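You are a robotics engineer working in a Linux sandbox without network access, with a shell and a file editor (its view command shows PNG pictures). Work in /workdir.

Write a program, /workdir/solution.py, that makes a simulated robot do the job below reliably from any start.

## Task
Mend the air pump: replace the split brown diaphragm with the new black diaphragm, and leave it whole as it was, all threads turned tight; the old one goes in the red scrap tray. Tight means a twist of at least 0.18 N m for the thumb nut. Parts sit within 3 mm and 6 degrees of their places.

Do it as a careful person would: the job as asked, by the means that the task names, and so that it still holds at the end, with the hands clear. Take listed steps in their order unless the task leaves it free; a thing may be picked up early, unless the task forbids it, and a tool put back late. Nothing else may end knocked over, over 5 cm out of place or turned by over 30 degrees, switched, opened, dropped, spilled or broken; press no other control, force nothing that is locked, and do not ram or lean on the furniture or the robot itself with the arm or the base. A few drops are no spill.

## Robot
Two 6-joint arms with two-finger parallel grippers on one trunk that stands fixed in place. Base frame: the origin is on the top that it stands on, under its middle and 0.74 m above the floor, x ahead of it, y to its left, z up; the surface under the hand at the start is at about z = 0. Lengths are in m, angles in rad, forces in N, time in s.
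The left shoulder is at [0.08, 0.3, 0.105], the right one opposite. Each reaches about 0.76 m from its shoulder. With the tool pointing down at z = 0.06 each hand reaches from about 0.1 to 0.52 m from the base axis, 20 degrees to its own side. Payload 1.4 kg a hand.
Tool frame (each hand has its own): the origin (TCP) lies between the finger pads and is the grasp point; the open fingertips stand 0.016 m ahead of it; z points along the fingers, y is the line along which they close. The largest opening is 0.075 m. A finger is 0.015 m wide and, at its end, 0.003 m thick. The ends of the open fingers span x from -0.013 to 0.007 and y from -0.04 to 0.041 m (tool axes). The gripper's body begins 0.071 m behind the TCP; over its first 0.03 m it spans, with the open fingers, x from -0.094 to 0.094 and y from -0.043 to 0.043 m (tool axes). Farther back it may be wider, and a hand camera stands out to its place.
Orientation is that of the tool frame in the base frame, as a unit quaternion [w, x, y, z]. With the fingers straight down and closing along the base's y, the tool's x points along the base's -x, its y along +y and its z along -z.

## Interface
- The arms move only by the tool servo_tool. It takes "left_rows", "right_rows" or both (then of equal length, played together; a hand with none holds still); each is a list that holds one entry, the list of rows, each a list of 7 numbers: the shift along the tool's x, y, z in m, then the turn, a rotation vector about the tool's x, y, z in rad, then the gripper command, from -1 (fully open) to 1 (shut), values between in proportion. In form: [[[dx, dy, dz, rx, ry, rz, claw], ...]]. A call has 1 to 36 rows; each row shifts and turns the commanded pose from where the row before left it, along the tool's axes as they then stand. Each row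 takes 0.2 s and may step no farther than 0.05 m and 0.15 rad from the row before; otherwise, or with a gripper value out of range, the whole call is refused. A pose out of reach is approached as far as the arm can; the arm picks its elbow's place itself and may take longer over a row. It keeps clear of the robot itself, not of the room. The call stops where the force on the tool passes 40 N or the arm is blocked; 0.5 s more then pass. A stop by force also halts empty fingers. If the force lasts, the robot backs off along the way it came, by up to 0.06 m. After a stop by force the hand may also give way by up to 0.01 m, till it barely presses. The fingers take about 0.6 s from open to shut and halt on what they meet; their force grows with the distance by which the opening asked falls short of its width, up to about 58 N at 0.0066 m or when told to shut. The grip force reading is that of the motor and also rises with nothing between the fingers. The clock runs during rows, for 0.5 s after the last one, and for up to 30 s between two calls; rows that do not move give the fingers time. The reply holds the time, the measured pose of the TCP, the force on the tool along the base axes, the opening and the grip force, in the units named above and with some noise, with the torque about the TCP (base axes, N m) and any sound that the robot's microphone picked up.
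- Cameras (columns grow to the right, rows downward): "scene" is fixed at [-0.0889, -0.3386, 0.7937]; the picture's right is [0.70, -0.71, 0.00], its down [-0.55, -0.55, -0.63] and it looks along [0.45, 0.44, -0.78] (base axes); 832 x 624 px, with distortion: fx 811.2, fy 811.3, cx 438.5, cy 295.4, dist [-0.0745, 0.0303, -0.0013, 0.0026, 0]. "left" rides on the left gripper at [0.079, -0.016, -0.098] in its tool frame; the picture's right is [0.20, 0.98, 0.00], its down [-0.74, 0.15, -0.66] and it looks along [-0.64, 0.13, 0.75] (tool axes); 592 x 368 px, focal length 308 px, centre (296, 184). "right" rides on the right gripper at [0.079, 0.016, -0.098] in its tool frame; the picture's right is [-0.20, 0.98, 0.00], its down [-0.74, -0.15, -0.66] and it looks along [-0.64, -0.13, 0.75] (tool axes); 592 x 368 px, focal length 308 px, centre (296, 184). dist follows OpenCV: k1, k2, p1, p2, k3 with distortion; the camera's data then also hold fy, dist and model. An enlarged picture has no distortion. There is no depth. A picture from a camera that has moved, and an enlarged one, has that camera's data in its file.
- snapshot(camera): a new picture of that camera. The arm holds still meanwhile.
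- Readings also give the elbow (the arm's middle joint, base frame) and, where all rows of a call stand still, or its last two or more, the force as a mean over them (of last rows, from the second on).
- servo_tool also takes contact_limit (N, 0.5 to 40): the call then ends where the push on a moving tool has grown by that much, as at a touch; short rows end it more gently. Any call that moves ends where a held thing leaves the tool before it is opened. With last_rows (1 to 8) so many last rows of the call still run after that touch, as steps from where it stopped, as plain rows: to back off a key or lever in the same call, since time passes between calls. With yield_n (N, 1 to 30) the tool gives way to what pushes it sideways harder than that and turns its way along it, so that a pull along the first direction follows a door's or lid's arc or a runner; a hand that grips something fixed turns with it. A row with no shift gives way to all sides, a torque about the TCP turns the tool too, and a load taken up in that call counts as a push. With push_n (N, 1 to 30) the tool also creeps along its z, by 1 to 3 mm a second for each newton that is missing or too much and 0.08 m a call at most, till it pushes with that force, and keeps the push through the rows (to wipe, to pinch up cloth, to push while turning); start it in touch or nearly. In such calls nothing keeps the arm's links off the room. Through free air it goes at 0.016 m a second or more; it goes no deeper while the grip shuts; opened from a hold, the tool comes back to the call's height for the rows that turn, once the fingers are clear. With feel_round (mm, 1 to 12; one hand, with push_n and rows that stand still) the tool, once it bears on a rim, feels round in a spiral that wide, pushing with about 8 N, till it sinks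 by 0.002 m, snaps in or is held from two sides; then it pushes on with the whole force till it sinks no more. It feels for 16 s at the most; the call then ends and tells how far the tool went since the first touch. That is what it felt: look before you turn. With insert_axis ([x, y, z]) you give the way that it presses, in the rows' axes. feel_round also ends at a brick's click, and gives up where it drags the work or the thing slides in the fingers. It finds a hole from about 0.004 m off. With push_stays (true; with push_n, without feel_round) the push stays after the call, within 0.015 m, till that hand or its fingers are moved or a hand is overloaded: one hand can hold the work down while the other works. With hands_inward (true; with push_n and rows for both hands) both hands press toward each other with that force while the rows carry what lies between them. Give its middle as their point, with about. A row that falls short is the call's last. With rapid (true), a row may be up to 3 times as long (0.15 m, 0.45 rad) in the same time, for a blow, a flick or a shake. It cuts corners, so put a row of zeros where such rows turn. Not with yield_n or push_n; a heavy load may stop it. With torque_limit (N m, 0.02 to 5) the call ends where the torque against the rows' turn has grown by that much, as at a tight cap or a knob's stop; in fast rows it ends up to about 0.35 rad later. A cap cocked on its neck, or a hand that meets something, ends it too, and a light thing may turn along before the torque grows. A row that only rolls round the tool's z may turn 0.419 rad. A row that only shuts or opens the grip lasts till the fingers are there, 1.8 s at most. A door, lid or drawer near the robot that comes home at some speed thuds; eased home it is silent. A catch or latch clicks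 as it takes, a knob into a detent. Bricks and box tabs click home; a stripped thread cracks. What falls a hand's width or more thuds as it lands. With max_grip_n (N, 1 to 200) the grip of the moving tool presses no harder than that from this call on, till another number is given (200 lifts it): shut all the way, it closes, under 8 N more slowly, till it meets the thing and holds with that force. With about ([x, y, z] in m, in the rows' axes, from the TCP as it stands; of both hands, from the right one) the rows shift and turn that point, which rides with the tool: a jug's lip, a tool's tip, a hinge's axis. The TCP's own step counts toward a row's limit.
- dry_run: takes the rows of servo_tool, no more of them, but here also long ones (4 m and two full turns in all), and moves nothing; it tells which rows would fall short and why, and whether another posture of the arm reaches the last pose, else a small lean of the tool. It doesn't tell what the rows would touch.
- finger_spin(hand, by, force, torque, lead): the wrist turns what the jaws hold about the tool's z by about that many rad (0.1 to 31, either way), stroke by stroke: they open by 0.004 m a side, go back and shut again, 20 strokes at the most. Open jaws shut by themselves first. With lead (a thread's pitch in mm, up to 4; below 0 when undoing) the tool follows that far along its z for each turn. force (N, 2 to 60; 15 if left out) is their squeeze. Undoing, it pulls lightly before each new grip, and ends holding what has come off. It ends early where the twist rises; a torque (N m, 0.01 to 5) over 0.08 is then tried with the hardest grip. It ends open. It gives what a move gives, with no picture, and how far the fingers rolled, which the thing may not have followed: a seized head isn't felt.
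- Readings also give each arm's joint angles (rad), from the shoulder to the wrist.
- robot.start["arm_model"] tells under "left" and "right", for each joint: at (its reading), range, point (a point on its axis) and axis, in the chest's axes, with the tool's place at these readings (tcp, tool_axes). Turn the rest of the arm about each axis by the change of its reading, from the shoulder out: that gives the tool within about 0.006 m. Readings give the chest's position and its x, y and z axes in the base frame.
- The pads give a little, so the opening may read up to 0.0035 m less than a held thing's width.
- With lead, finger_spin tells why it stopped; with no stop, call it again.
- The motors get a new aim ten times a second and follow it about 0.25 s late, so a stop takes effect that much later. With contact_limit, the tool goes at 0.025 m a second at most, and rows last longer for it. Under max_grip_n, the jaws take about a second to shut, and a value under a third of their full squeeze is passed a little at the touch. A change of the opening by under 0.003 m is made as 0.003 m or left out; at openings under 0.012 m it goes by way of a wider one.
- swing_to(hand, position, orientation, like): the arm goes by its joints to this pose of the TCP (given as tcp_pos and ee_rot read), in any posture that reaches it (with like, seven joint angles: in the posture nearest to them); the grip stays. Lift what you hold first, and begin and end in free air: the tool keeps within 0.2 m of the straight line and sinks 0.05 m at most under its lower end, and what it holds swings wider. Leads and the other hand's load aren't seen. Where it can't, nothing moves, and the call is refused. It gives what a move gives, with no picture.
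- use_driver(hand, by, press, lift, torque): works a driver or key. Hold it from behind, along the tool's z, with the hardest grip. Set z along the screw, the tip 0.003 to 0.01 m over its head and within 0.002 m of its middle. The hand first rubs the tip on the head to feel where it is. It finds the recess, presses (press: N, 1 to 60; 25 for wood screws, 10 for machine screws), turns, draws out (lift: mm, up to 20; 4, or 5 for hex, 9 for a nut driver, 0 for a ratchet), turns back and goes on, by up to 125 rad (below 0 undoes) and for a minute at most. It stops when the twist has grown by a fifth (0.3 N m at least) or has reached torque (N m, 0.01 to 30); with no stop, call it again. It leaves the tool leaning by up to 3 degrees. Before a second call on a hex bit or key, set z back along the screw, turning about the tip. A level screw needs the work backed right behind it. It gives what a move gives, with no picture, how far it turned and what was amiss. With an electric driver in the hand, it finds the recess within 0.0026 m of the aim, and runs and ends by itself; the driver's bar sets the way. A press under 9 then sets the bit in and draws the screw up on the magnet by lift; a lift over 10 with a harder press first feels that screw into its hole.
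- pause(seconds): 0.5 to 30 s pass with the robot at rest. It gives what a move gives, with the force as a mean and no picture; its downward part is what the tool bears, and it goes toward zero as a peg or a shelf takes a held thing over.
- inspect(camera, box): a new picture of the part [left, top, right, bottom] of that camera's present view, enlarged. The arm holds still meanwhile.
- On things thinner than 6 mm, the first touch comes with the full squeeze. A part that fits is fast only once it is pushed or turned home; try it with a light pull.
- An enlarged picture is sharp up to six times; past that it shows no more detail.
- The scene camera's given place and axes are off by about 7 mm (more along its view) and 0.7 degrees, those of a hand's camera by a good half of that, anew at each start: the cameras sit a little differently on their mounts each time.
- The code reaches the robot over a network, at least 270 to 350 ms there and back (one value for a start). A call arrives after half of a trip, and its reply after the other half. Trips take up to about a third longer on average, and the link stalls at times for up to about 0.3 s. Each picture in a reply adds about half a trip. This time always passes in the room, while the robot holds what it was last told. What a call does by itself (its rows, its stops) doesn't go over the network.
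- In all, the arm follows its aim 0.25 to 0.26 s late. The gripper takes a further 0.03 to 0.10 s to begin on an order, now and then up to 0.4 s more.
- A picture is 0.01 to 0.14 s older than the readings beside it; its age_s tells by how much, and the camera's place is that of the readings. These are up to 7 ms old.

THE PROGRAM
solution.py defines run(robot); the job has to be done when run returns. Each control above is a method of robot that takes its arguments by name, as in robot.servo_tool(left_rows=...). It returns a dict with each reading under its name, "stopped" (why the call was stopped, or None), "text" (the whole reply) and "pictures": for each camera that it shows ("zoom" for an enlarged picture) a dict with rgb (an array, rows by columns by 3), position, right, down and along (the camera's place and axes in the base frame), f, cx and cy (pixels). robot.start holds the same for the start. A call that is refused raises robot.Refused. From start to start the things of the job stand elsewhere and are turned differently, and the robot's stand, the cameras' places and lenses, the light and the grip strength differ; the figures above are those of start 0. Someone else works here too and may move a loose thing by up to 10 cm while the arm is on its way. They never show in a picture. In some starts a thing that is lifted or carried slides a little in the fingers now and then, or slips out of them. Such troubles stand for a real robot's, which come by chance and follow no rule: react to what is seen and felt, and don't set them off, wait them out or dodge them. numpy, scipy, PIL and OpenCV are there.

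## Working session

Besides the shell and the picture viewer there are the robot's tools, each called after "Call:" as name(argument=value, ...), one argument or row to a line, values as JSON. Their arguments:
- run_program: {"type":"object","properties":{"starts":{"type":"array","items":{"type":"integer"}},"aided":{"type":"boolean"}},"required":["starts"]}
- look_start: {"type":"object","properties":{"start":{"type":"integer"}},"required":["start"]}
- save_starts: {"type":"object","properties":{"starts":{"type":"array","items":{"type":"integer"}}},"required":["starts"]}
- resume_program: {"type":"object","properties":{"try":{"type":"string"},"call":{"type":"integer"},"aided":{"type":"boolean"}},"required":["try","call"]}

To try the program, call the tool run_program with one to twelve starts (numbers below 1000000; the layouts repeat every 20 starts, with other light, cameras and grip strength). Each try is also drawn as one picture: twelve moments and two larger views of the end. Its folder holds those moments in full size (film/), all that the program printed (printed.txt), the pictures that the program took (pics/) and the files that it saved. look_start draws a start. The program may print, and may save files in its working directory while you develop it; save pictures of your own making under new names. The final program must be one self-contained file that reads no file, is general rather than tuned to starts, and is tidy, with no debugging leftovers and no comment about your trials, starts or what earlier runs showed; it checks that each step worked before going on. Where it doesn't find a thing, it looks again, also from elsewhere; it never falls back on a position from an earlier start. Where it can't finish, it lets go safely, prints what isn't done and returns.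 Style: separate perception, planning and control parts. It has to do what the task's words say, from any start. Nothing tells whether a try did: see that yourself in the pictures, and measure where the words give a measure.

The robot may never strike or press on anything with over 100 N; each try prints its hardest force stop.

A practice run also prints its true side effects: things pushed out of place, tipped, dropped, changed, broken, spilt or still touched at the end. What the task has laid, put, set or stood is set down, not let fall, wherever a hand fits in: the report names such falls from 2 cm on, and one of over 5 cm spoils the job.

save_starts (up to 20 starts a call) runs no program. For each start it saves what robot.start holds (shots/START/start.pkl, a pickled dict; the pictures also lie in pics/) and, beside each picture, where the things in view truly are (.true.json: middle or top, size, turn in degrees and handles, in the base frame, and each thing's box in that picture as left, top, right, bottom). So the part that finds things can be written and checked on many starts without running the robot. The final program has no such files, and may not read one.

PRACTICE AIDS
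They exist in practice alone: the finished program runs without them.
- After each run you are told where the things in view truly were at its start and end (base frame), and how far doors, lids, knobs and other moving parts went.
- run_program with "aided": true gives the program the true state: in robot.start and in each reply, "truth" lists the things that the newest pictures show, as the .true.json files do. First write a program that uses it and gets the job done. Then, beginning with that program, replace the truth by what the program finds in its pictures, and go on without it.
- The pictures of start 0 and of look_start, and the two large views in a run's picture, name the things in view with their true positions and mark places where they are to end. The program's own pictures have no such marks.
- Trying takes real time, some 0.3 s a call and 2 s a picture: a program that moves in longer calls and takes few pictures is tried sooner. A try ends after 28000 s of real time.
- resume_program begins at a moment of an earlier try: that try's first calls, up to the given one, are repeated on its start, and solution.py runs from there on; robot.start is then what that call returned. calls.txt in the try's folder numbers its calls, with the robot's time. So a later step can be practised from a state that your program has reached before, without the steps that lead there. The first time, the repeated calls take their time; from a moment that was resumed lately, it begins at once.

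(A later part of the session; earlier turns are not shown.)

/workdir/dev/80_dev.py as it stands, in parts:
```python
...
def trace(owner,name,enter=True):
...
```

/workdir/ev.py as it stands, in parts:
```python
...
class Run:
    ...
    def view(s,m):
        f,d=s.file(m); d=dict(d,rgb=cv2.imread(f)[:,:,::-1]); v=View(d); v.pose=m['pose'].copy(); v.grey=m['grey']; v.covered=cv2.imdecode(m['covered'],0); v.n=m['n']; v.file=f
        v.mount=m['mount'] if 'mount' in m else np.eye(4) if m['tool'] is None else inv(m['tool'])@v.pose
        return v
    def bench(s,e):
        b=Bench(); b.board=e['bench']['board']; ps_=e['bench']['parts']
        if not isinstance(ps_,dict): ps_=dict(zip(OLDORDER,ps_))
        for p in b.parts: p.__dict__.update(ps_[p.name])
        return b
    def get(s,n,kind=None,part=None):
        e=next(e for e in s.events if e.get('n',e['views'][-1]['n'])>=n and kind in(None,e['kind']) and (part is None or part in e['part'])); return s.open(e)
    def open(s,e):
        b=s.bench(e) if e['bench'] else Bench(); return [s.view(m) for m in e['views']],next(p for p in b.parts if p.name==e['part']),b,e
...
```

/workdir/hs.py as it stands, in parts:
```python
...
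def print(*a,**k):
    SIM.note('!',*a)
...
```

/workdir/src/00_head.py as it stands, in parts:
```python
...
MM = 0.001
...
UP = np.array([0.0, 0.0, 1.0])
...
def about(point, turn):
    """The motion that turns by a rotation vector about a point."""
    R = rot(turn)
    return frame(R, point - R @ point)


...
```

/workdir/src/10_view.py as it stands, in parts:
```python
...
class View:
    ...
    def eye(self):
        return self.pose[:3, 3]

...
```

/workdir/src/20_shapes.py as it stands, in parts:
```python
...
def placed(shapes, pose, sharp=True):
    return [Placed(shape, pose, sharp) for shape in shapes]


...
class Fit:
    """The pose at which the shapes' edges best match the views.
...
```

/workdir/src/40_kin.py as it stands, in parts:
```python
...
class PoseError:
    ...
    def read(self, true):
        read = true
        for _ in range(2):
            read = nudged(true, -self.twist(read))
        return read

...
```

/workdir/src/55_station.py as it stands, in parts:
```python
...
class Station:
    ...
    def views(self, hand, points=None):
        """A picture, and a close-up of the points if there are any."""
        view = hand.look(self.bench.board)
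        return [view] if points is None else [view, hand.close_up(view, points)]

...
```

```bash
cd /workdir && cat off.py | cut -c1-200 | head -40; cat > t120.py <<'EOF'
exec(open('/workdir/ev.py').read())
import re
ims=[]
for d in sorted(glob.glob('/workdir/runs/05[45]_start*')):
    r=Run(d.split('/')[-1]); out=[]
    for l in open(d+'/trace.txt'):
        if 'pump_stays_down' in l:
            n=int(l.split()[0]); views,part,_,e=r.get(n,'held'); e0=[x for x in r.events if x['kind']=='seated' and x['n']<n][-1]; b=r.bench(e0)
            part=next(p for p in b.parts if p.name==part.name); part.sits=None; part.pose=e['tool']@e['grasp']; view=views[0]
            def fit(tip): return Fit([view], b.pump.shapes, b.pump.pose @ tip, [1 * MM] * 2 + [0] * 3 + [0.005], placed(part.shapes, part.pose))
            edges = np.array([(78, 0, 0), (-78, 0, 0), (0, 28, 0), (0, -28, 0)]) * MM
            fs=[fit(np.eye(4))]+[fit(about(edge, np.cross(UP, edge) * .009 / (edge @ (edge - part.seat[:3, 3])))) for edge in edges]
            out.append(' '.join(f'{f.found:.0f}/{f.count:.0f}' for f in fs))
            if '59' in d: ims.append(cv2.imread(view.file))
    print(d[-11:],' | '.join(out))
cv2.imwrite('v/a.png',cv2.resize(ims[0],None,fx=1.5,fy=1.5))
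EOF
python3 t120.py
```

```text
import glob,pickle,json,sys,time
exec(''.join(open(f).read() for f in sorted(glob.glob('/workdir/src/*.py')))+open('/workdir/dev/80_dev.py').read())
def loadlog(run): return pickle.load(open(glob.glob(f'/workdir/runs/{run}*/log.pkl')[0],'rb'))
def mkview(e):
    T=e['given']; v=View(dict(f=e['f'],cx=e['centre'][0]+.5,cy=e['centre'][1]+.5,rgb=e['rgb'],right=T[:3,0],down=T[:3,1],along=T[:3,2],position=T[:3,3])); v.pose=e['pose'].copy(); v.registered=e['regi
def canvas(v,sc=2): return cv2.resize(v.rgb[:,:,::-1],None,fx=sc,fy=sc,interpolation=cv2.INTER_CUBIC)
def dots(im,uv,col,sc=2,r=10):
    for u in uv:
        if np.abs(u).max()<5000: cv2.circle(im,tuple(int(x) for x in((u+.5)*sc-.5)*16),r,col,-1,cv2.LINE_AA,4)
def drawgrid(im,v,B,sc=2):
    P=[[x,y,.009] for x in np.arange(-.28,.281,.04) for y in np.arange(-.145,.145,.004)]+[[x,y,.009] for y in np.arange(-.115,.13,.04) for x in np.arange(-.3,.3,.004)]
    dots(im,v.project(apply(B,P)),(255,0,255),sc,9)
def tile(ims,cols,out):
    h=max(i.shape[0] for i in ims); w=max(i.shape[1] for i in ims); M=np.zeros(((len(ims)+cols-1)//cols*h,cols*w,3),np.uint8)
    for k,i in enumerate(ims): M[k//cols*h:k//cols*h+i.shape[0],k%cols*w:k%cols*w+i.shape[1]]=i
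    cv2.imwrite(out,M)
def drawfit(im,v,shapes,T,sc=2,others=()):
    P,uv,n=outline(v,shapes,T,others); d,q=nearest_edges(v,uv,n,1.); ok=(np.abs(d)<1.2)&(q>.3)
    dots(im,uv[ok],(0,255,0),sc); dots(im,uv[~ok],(0,0,255),sc); return im
def paramfit(x0,sig,build,reaches=(4,3,2,1.5,1,1,1)):
    """build(x)-> list of (view,shapes,T,others); fits params by edge distance"""
    x=np.array(x0,float); sig=np.array(sig,float)
    for reach in reaches:
        H=np.diag(sig**-2.); g=-(x-x0)/sig**2; base=build(x); pert=[build(x+np.eye(len(x))[k]*sig[k]*1e-4) for k in range(len(x))]
        for j,(v,sh,T,oth) in enumerate(base):
            eye=apply(inv(T),v.eye); step=max(3*norm(eye)/v.f,.0004)*1.0137
            def pts(v,sh,T):
                eye=apply(inv(T),v.eye); e=[e for s in sh for e in s.edges(eye,step)]; return [np.vstack(c) for c in zip(*e)]
            P,D=pts(v,sh,T); keep=visible(v,apply(T,P),oth)&~hidden(P,eye,sh); P,D=P[keep],D[keep]
            uv=v.project(apply(T,P)); a=v.project(apply(T,P+1e-4*D))-uv; a/=norm(a,axis=1,keepdims=True)+1e-12; n=a[:,::-1]*[-1,1]
            d,q=nearest_edges(v,uv,n,reach); J=np.zeros((len(P),len(x)))
            for k in range(len(x)):
                v2,s2,T2,_=pert[k][j]; P2=pts(v2,s2,T2)[0]
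                if len(P2)==len(keep): J[:,k]=((v2.project(apply(T2,P2[keep]))-uv)*n).sum(1)/(sig[k]*1e-4)
            J[np.abs(J*sig).max(1)>3000]=0
            w=J.T*q/(1+(d/reach)**2)**2/4; H+=w@J; g+=w@d
        x=x+np.linalg.solve(H,g)
    return x,np.sqrt(np.diag(inv(H)))
def reposed(v,T): w=copy(v); w.pose=T; return w
054_start41 297/366 239/369 39/416 38/242 133/368 | 135/165 42/464 92/163 3/106 28/176
054_start43 284/362 215/364 32/403 32/241 91/362 | 118/160 31/442 74/157 3/105 24/169
054_start46 322/399 211/385 29/405 130/374 159/368 | 61/67 4/218 15/65 12/198 2/177
054_start48 316/366 123/372 23/390 170/354 131/392 | 59/66 10/209 15/63 11/163 6/166
054_start51 155/176 60/164 12/126 17/289 21/229 | 63/78 18/225 13/71 25/204 5/199
054_start57 143/165 62/155 14/126 16/299 19/208 | 62/74 8/240 16/68 11/180 8/167
055_start40 151/167 46/158 11/125 42/299 20/217 | 62/67 13/227 12/65 27/183 11/196
055_start42 271/352 195/348 34/369 21/217 81/363 | 57/61 11/245 1/58 14/178 11/169
055_start45 159/188 38/181 36/401 59/134 61/240 | 150/180 37/463 105/175 5/107 65/221
055_start47 289/352 191/347 44/342 58/308 16/202 | 65/71 48/222 24/68 16/168 10/167
055_start49 125/142 19/132 3/121 24/268 15/269 | 118/129 74/373 78/127 26/166 12/99
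055_start50 251/312 169/316 33/271 16/213 59/330 | 61/64 3/227 25/61 9/193 4/176
055_start52 299/356 203/352 27/294 21/212 61/313 | 60/63 8/249 9/62 10/190 8/173
055_start53 204/223 128/222 72/190 19/241 60/266 | 61/66 14/243 2/63 19/189 10/195
055_start54 217/301 141/303 58/272 18/209 58/304 | 60/65 12/241 2/64 17/188 15/183
055_start55 163/179 59/166 26/115 15/257 15/261 | 62/66 11/235 2/64 18/184 12/196
055_start56 138/154 37/151 9/119 22/232 35/324 | 127/147 67/423 95/145 25/160 11/100 | 45/184 16/115 61/176 33/319 53/294 | 102/129 85/429 63/129 26/159 11/100
055_start59 107/130 54/128 123/306 16/159 13/100
```

```bash
cd /workdir; wc -l src/*; cat build.sh
```

```text
   123 src/00_head.py
   233 src/10_view.py
   168 src/20_shapes.py
    38 src/22_board.py
    43 src/25_fingers.py
   180 src/30_parts.py
   295 src/32_find.py
   146 src/40_kin.py
   102 src/42_clear.py
   221 src/45_plan.py
   112 src/47_two.py
   187 src/50_hand.py
   145 src/55_station.py
   246 src/57_skills.py
   339 src/60_job.py
  2578 total
#!/bin/bash
# ./build.sh            -> final solution.py from src/
# ./build.sh dev/x.py.. -> src + dev extras
cd /workdir
if [ $# -eq 0 ]; then cat src/*.py > solution.py; else cat src/*.py dev/80_dev.py "$@" > solution.py; fi
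python3 -c "import ast;ast.parse(open('solution.py').read())" && wc -l solution.py
```

```bash
cd /workdir; cat src/60_job*
```

```text
# ======================================================================================
# Control: the job
# ======================================================================================

PITCH = 1 * MM
THREAD = 6 * MM  # how far a nut goes up before it is free
TIGHT = 0.23  # the twist asked for, 0.18 N m, with a margin for the doubt in the readings


@dataclass
class Step:
    """Something that is to be done, and the part that is handled in it."""
    name: str
    action: partial
    part: Part = None


class Job(Handling):

    def __init__(self, robot):
        super().__init__(robot)
        self.undone, self.tests_stood, self.checked, self.troubled = {}, Counter(), False, False
        self.idle_twists = {hand: [0.07] for hand in self.hands}

    def steps(self):
        """What is left to do, in its order, as things now stand."""
        bench, steps = self.bench, []

        def add(name, action, part):
            steps.append(Step(name.format(part.name), partial(action, part), part))

        for hand in sorted(self.hands, key=lambda hand: len(hand.mishaps)):
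            if not hand.calibrated:
                steps.append(Step(f"find the board with the {hand.side} hand", partial(self.calibrate, hand)))
        steps += [Step(f"find the {part.name}", partial(self.find, part)) for part in bench.parts if part.lost]
        for part in bench.loose(bench.old, bench.pump, bench.tray, *(hand.load for hand in self.hands)):
            if not is_upright(part.pose) or part.astray and touches_something(bench, part):
                add("stand the {} in a free place", self.park, part)
        unfitted = list(dropwhile(is_seated, [bench.new, bench.lever, bench.cover]))
        for part in bench.nuts + unfitted[:0:-1] if unfitted else []:
            if part.sits is not None:
                add("take off the {}", self.take_off, part)
        old = bench.old
        if old.sits is not None or old.astray or self.holder(old) or not lies_in_tray(bench, old):
            add("put the {} in the scrap tray", self.scrap, old)
        for part in unfitted:
            add("fit the {}", self.fit_diaphragm if part is bench.new else self.put_back, part)
        for count, name in enumerate(("screw on and tighten the {}", "make sure that the {} is tight")):
            for nut in bench.nuts:
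                if unfitted or self.tests_stood[nut] <= count:
                    add(name, self.fit_nut, nut)
        return steps + [Step("check the work", partial(self.inspect))] * (not self.checked)

    def take_off(self, part):
        if part.kind is NUT:
            self.unscrew(part)
        elif part is self.bench.lever:
            self.look_inside()
        self.park(part)

    def strokes(self, nut, clockwise):
        """Stands the open fingers round the nut, ready for a stroke, over and over; yields the hand and its plan."""
        bench = self.bench
        plan = plan_strokes(self.hands, nut, bench, self.obstacles(nut), self.current)
        hand, start = plan.arm, plan.high if clockwise else plan.low
        self.use(hand)
        if norm(apply(hand.pose @ plan.grasp, ZERO) - bench.pose_of(nut)[:3, 3]) > 0.01:
            tools = [plan.tool(bench.pose_of(nut), heading) for heading in np.linspace(plan.low, plan.high, 9)]
            self.approach(hand, nut, min(tools, key=lambda tool: awkwardness(hand, tool, bench.board)))
        else:
            hand.move(plan.tool(bench.pose_of(nut), np.clip(plan.heading(hand.pose), plan.low, plan.high)))
        while True:
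            views = self.views(hand)
            hand.turn(bench.pose_of(nut)[:3, 3], start - plan.heading(hand.pose))
            hand.move(plan.tool(bench.pose_of(nut), start), 2 * MM)
            self.measure(views + self.views(hand), nut)
            tool = plan.tool(bench.pose_of(nut), start)
            if norm(difference(hand.pose, tool)[:3]) > 1.2 * MM:
                hand.move(tool, 1.5 * MM)
            yield hand, plan
            hand.open(nut.kind.width + PLAY)

    def unscrew(self, nut):
        stiff = nut not in self.undone
        self.tests_stood.clear()
        for hand, plan in islice(self.strokes(nut, clockwise=False), 45):
            pivot, span = self.bench.pose_of(nut)[:3, 3], plan.high - plan.low
            self.grip(hand, nut, 58 if stiff else nut.kind.grip)
            if stiff:
                self.twist(hand, pivot, np.arange(1, 6) * 8 * DEG, 14)
                span = plan.high - plan.heading(hand.pose)
            stiff = bool(hand.turn(pivot, span, PITCH * span / (2 * np.pi), torque_limit=0.2))
            self.undone[nut] = self.undone.get(nut, 0.0) + PITCH * span / (2 * np.pi) * (not stiff)
            if self.undone[nut] > THREAD + 0.1 * MM and lift_of(nut) > THREAD - 2 * MM:
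                if self.lift_nut(hand, nut):
                    return
        raise Trouble(f"the {nut.name} does not come off")

    def lift_nut(self, hand, nut):
        """Draws the nut off its stud, unless the pump comes up with it."""
        bench, start, sits = self.bench, hand.pose, nut.sits
        position = (bench.pump.pose @ nut.seat)[:3, 3] + UP * THREAD
        self.take(hand, nut, flat(*position, yaw_of(start) + np.pi))
        hand.move(raised(start, 9 * MM), step=3 * MM)
        view = self.check_hold(hand)[0]
        if pump_stays_down(view, bench, nut, 9 * MM):
            hand.move(raised(start, 0.018))
            return True
        hand.move(start, step=3 * MM)
        hand.load, nut.sits = None, sits
        return False

    def twist(self, hand, pivot, angles, press, enough=np.inf):
        """Turns the gripped nut slowly while pressing the pump down; returns the greatest twist felt three times.

        It ends early when the twist is enough, or drops because something slips.
        """
        start, point, felt = hand.pose, apply(inv(hand.pose), pivot), [0.0] * 3
        hand.exert(-press * UP, point)
        for angle in angles:
            hand.exert(-press * UP, point, hand.error.read(about(pivot, UP * angle) @ start))
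            torque = -np.sign(angle) * hand.reading("wrist_torque")[2]
            insort(felt, torque)
            if felt[-3] > enough or torque < felt[-2] - 0.1:
                break
        hand.relax()
        return felt[-3]

    def look_inside(self):
        """With the cover off it shows which end of the pump is which."""
        bench = self.bench
        judge = Likeness(self.views_of(bench.pump), bench.pump, bench)
        sighting = best_of(Sighting(judge, bench.pump.pose @ flat(yaw=yaw)) for yaw in (0, np.pi))
        if sighting is None:
            raise Lost(bench.pump)
        bench.pump.place(sighting.pose)
        self.measure(judge.views, bench.lever)

    def fits_both(self, hold, pull):
        """Asks the robot whether the two arms get to these poses, one after the other, without meeting."""
        ways = hold.arm.way_to(hold.tool), pull.arm.way_to(pull.pick.tool)
        rows = {f"{hold.arm.side}_rows": [ways[0] + hold.arm.still(len(ways[1]))],
                f"{pull.arm.side}_rows": [pull.arm.still(len(ways[0])) + ways[1]]}
        return "short" not in self.robot.dry_run(**rows)["text"]

    def hold_down(self, hold):
        hand, pump = hold.arm, self.bench.pump
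        relation = inv(pump.pose) @ hold.tool
        hand.shut(10)
        self.travel(hand, raised(hold.tool, 0.05))
        for height in (0.018, 5 * MM):
            views = self.views(hand)
            if Likeness(views, pump)(pump.pose)[1].max() > 0.4:
                self.confirm(views, pump)
            hand.move(raised(pump.pose @ relation, height), 2 * MM)
        hand.look(self.bench.board)
        hand.move(raised(pump.pose @ relation, 3 * MM), 1.5 * MM)
        hand.sink(5 * MM, 2 * MM)
        hand.exert(-5 * UP, UP * FINGERTIP)

    def pull_off(self):
        """One hand holds the chassis down while the other pulls the diaphragm off its boss."""
        bench, old = self.bench, self.bench.old
        self.rest_both()
        for hand in self.hands:
            hand.open(old.kind.width + PLAY)
        pairs = islice(plan_pulls(self.hands, bench), 80)
        hold, pull = next((pair for pair in pairs if self.fits_both(*pair)), (None, None))
        if hold is None:
            raise Trouble("the two hands find no room at the pump")
        holder, puller = hold.arm, pull.arm
        spin, before = inv(bench.pose_of(old)) @ pull.pick.pose, bench.pump.pose
        self.hold_down(hold)
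        self.current = puller
        self.approach(puller, old, bench.pump.pose @ inv(before) @ pull.pick.tool)
        puller.heard = holder.heard = ""
        self.grip(puller, old, 45)
        pose, start, held = bench.pose_of(old) @ spin, puller.read, holder.read
        for force in range(6, 27, 2):
            holder.exert(-np.clip(hold.press_for(force) + 5, 10, 28) * UP, UP * FINGERTIP, held)
            puller.exert(force * UP, UP * 10 * MM, start)
            risen, popped = puller.read[2, 3] > start[2, 3] + 8 * MM, "pop" in puller.heard + holder.heard
            if popped or risen:
                break
        holder.send(holder.still())
        if not (popped or risen and holder.read[2, 3] < held[2, 3] + 1 * MM):
            puller.exert(at=start)
            raise Trouble("the old diaphragm does not come off")
        old.pose = puller.pose @ inv(puller.error.true(start)) @ pose
        self.take(puller, old, old.pose)
        puller.relax()
        holder.relax()
        puller.move(raised(puller.error.true(start), 0.045))
        self.rest(puller)
        holder.move(raised(holder.pose, 0.03))
        self.rest(holder)
        holder.open(OPEN)

    def scrap(self, old):
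        if old.sits is not None:
            self.pull_off()
        self.set_down(*self.fetch(old, tray_goal))

    def push_home(self, hand, part):
        """Presses on the diaphragm, ever harder, till it snaps on."""
        start, hand.heard = hand.read, ""
        point = apply(inv(hand.pose), part.pose[:3, 3])
        for force in range(8, 31, 3):
            hand.exert(-force * UP, point, start)
            if "snap" in hand.heard or start[2, 3] - hand.read[2, 3] > 7 * MM:
                break
        hand.relax()

    def fit_diaphragm(self, new):
        if new.sits is None:
            hand, reach, _ = self.fetch(new, seat_goal)
            self.engage(hand, new, reach)
        elif plan := self.plan(new, lambda hand, grasp: seat_goal(self.bench, new)):
            hand = self.seize(new, plan)
        else:
            raise Trouble("no hand gets at the new diaphragm")
        hand.shut(50)
        self.push_home(hand, new)
        self.let_go(hand, new)

    def put_back(self, part):
        hand, reach, _ = self.fetch(part, seat_goal)
        goal = self.engage(hand, part, reach)
        hand.sink(part.pose[2, 3] - goal[2, 3] + 2 * MM, 2 * MM)
        self.let_go(hand, part)

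    def start_nut(self, nut):
        hand, reach, _ = self.fetch(nut, seat_goal)
        self.engage(hand, nut, reach)
        hand.open(nut.kind.width + PLAY)
        nut.sits, nut.astray = raised(nut.seat, THREAD), False

    def fit_nut(self, nut):
        """Screws a nut down till it stands a test twist; if it gives way, the other one is to be tested again."""
        bench, snug, press = self.bench, self.tests_stood[nut] > 0, 18
        if nut.sits is None:
            self.start_nut(nut)
        for hand, plan in islice(self.strokes(nut, clockwise=True), 45):
            pivot, span = bench.pose_of(nut)[:3, 3], plan.high - plan.low
            if snug and lift_of(nut) < 2.2 * MM:
                self.grip(hand, nut, 58)
                friction = np.median(self.idle_twists[hand])
                twist = self.twist(hand, pivot, -np.arange(2, 10) * 3 * DEG, press, friction + TIGHT) - friction
                if twist > TIGHT:
                    self.tests_stood[nut] += 1
                    hand.open(nut.kind.width + PLAY)
                    return hand.move(raised(hand.pose, 0.025))
                snug, press = twist > 0.08, min(press + 2, 22)
            else:
                self.grip(hand, nut, nut.kind.grip)
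                snug = bool(hand.turn(pivot, -span, -PITCH * span / (2 * np.pi), torque_limit=0.15))
                if not snug and lift_of(nut) > 2.2 * MM:
                    self.idle_twists[hand].append(hand.reading("wrist_torque")[2])
            self.tests_stood &= Counter(other for other in bench.nuts if other is not nut)
        raise Trouble(f"the {nut.name} does not get tight")

    def inspect(self):
        """Looks once more at all that has been put in place; what is amiss comes back among the steps."""
        bench = self.bench
        for part in (*bench.nuts, bench.cover, bench.tray, bench.old):
            self.measure(self.views_of(part), part)
        for nut in bench.nuts:
            if not is_seated(nut):
                del self.tests_stood[nut]
        self.checked = True

    def make_safe(self):
        """After trouble: takes all force off the work, lets go of what cannot be carried and lifts the hands clear."""
        for hand in self.hands:
            hand.relax()
        for hand in sorted(self.hands, key=lambda hand: hand is not self.current):
            if hand.claw == 1 and not hand.load and hand.gap > 6 * MM:
                hand.open(hand.gap + PLAY)
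            clear = lifted(hand, hand.body, hand.pose, CRUISE)
            if clear is not None and clear[2, 3] > hand.pose[2, 3] + 5 * MM:
                hand.send(hand.rows_along([between(hand.pose, clear, 0.01, 0.1)]))
        self.troubled = False

    def attempt(self, action):
        """Whether an action has worked; what has gone wrong in it is noted."""
        try:
            if self.troubled:
                self.make_safe()
            action()
        except (Trouble, self.robot.Refused) as trouble:
            print(f"Trouble: {trouble}.")
            self.troubled, self.checked = True, False
            if self.current:
                self.current.mishaps.append(self.current.pose)
            if isinstance(trouble, Lost):
                self.forget(trouble.part)
                del self.tests_stood[trouble.part]
        return not self.troubled

    def park_loads(self, kept=None):
        for hand in self.hands:
            if hand.load not in (None, kept):
                self.park(hand.load)

    def do(self, step):
        if step.part:
            self.park_loads(step.part)
        step.action()

    def work(self):
        """Takes the next step, over and over, till none is left or one has been tried too often."""
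        tries = Counter()
        while (steps := self.steps()) and tries[steps[0].name] < 10:
            tries[steps[0].name] += 1
            self.attempt(partial(self.do, steps[0]))

    def lower_loads(self):
        """Sets down whatever is still held, right where the hand is."""
        for hand in self.hands:
            if hand.load:
                down = between(hand.pose, raised(hand.pose, -apply(hand.pose, hand.body.points)[:, 2].min()), 4 * MM, 1)
                hand.send(hand.rows_along([down]), contact_limit=5)
                hand.open(OPEN)
                self.make_safe()

    def finish(self):
        """Leaves the hands empty and clear of the work."""
        for action in (self.park_loads, self.lower_loads, self.rest_both):
            any(self.attempt(action) for _ in range(3))


def run(robot):
    job = Job(robot)
    job.work()
    undone = [step.name for step in job.steps()]
    job.finish()
    print(f"Not done: {'; '.join(undone)}." if undone else "The pump is mended.")
```

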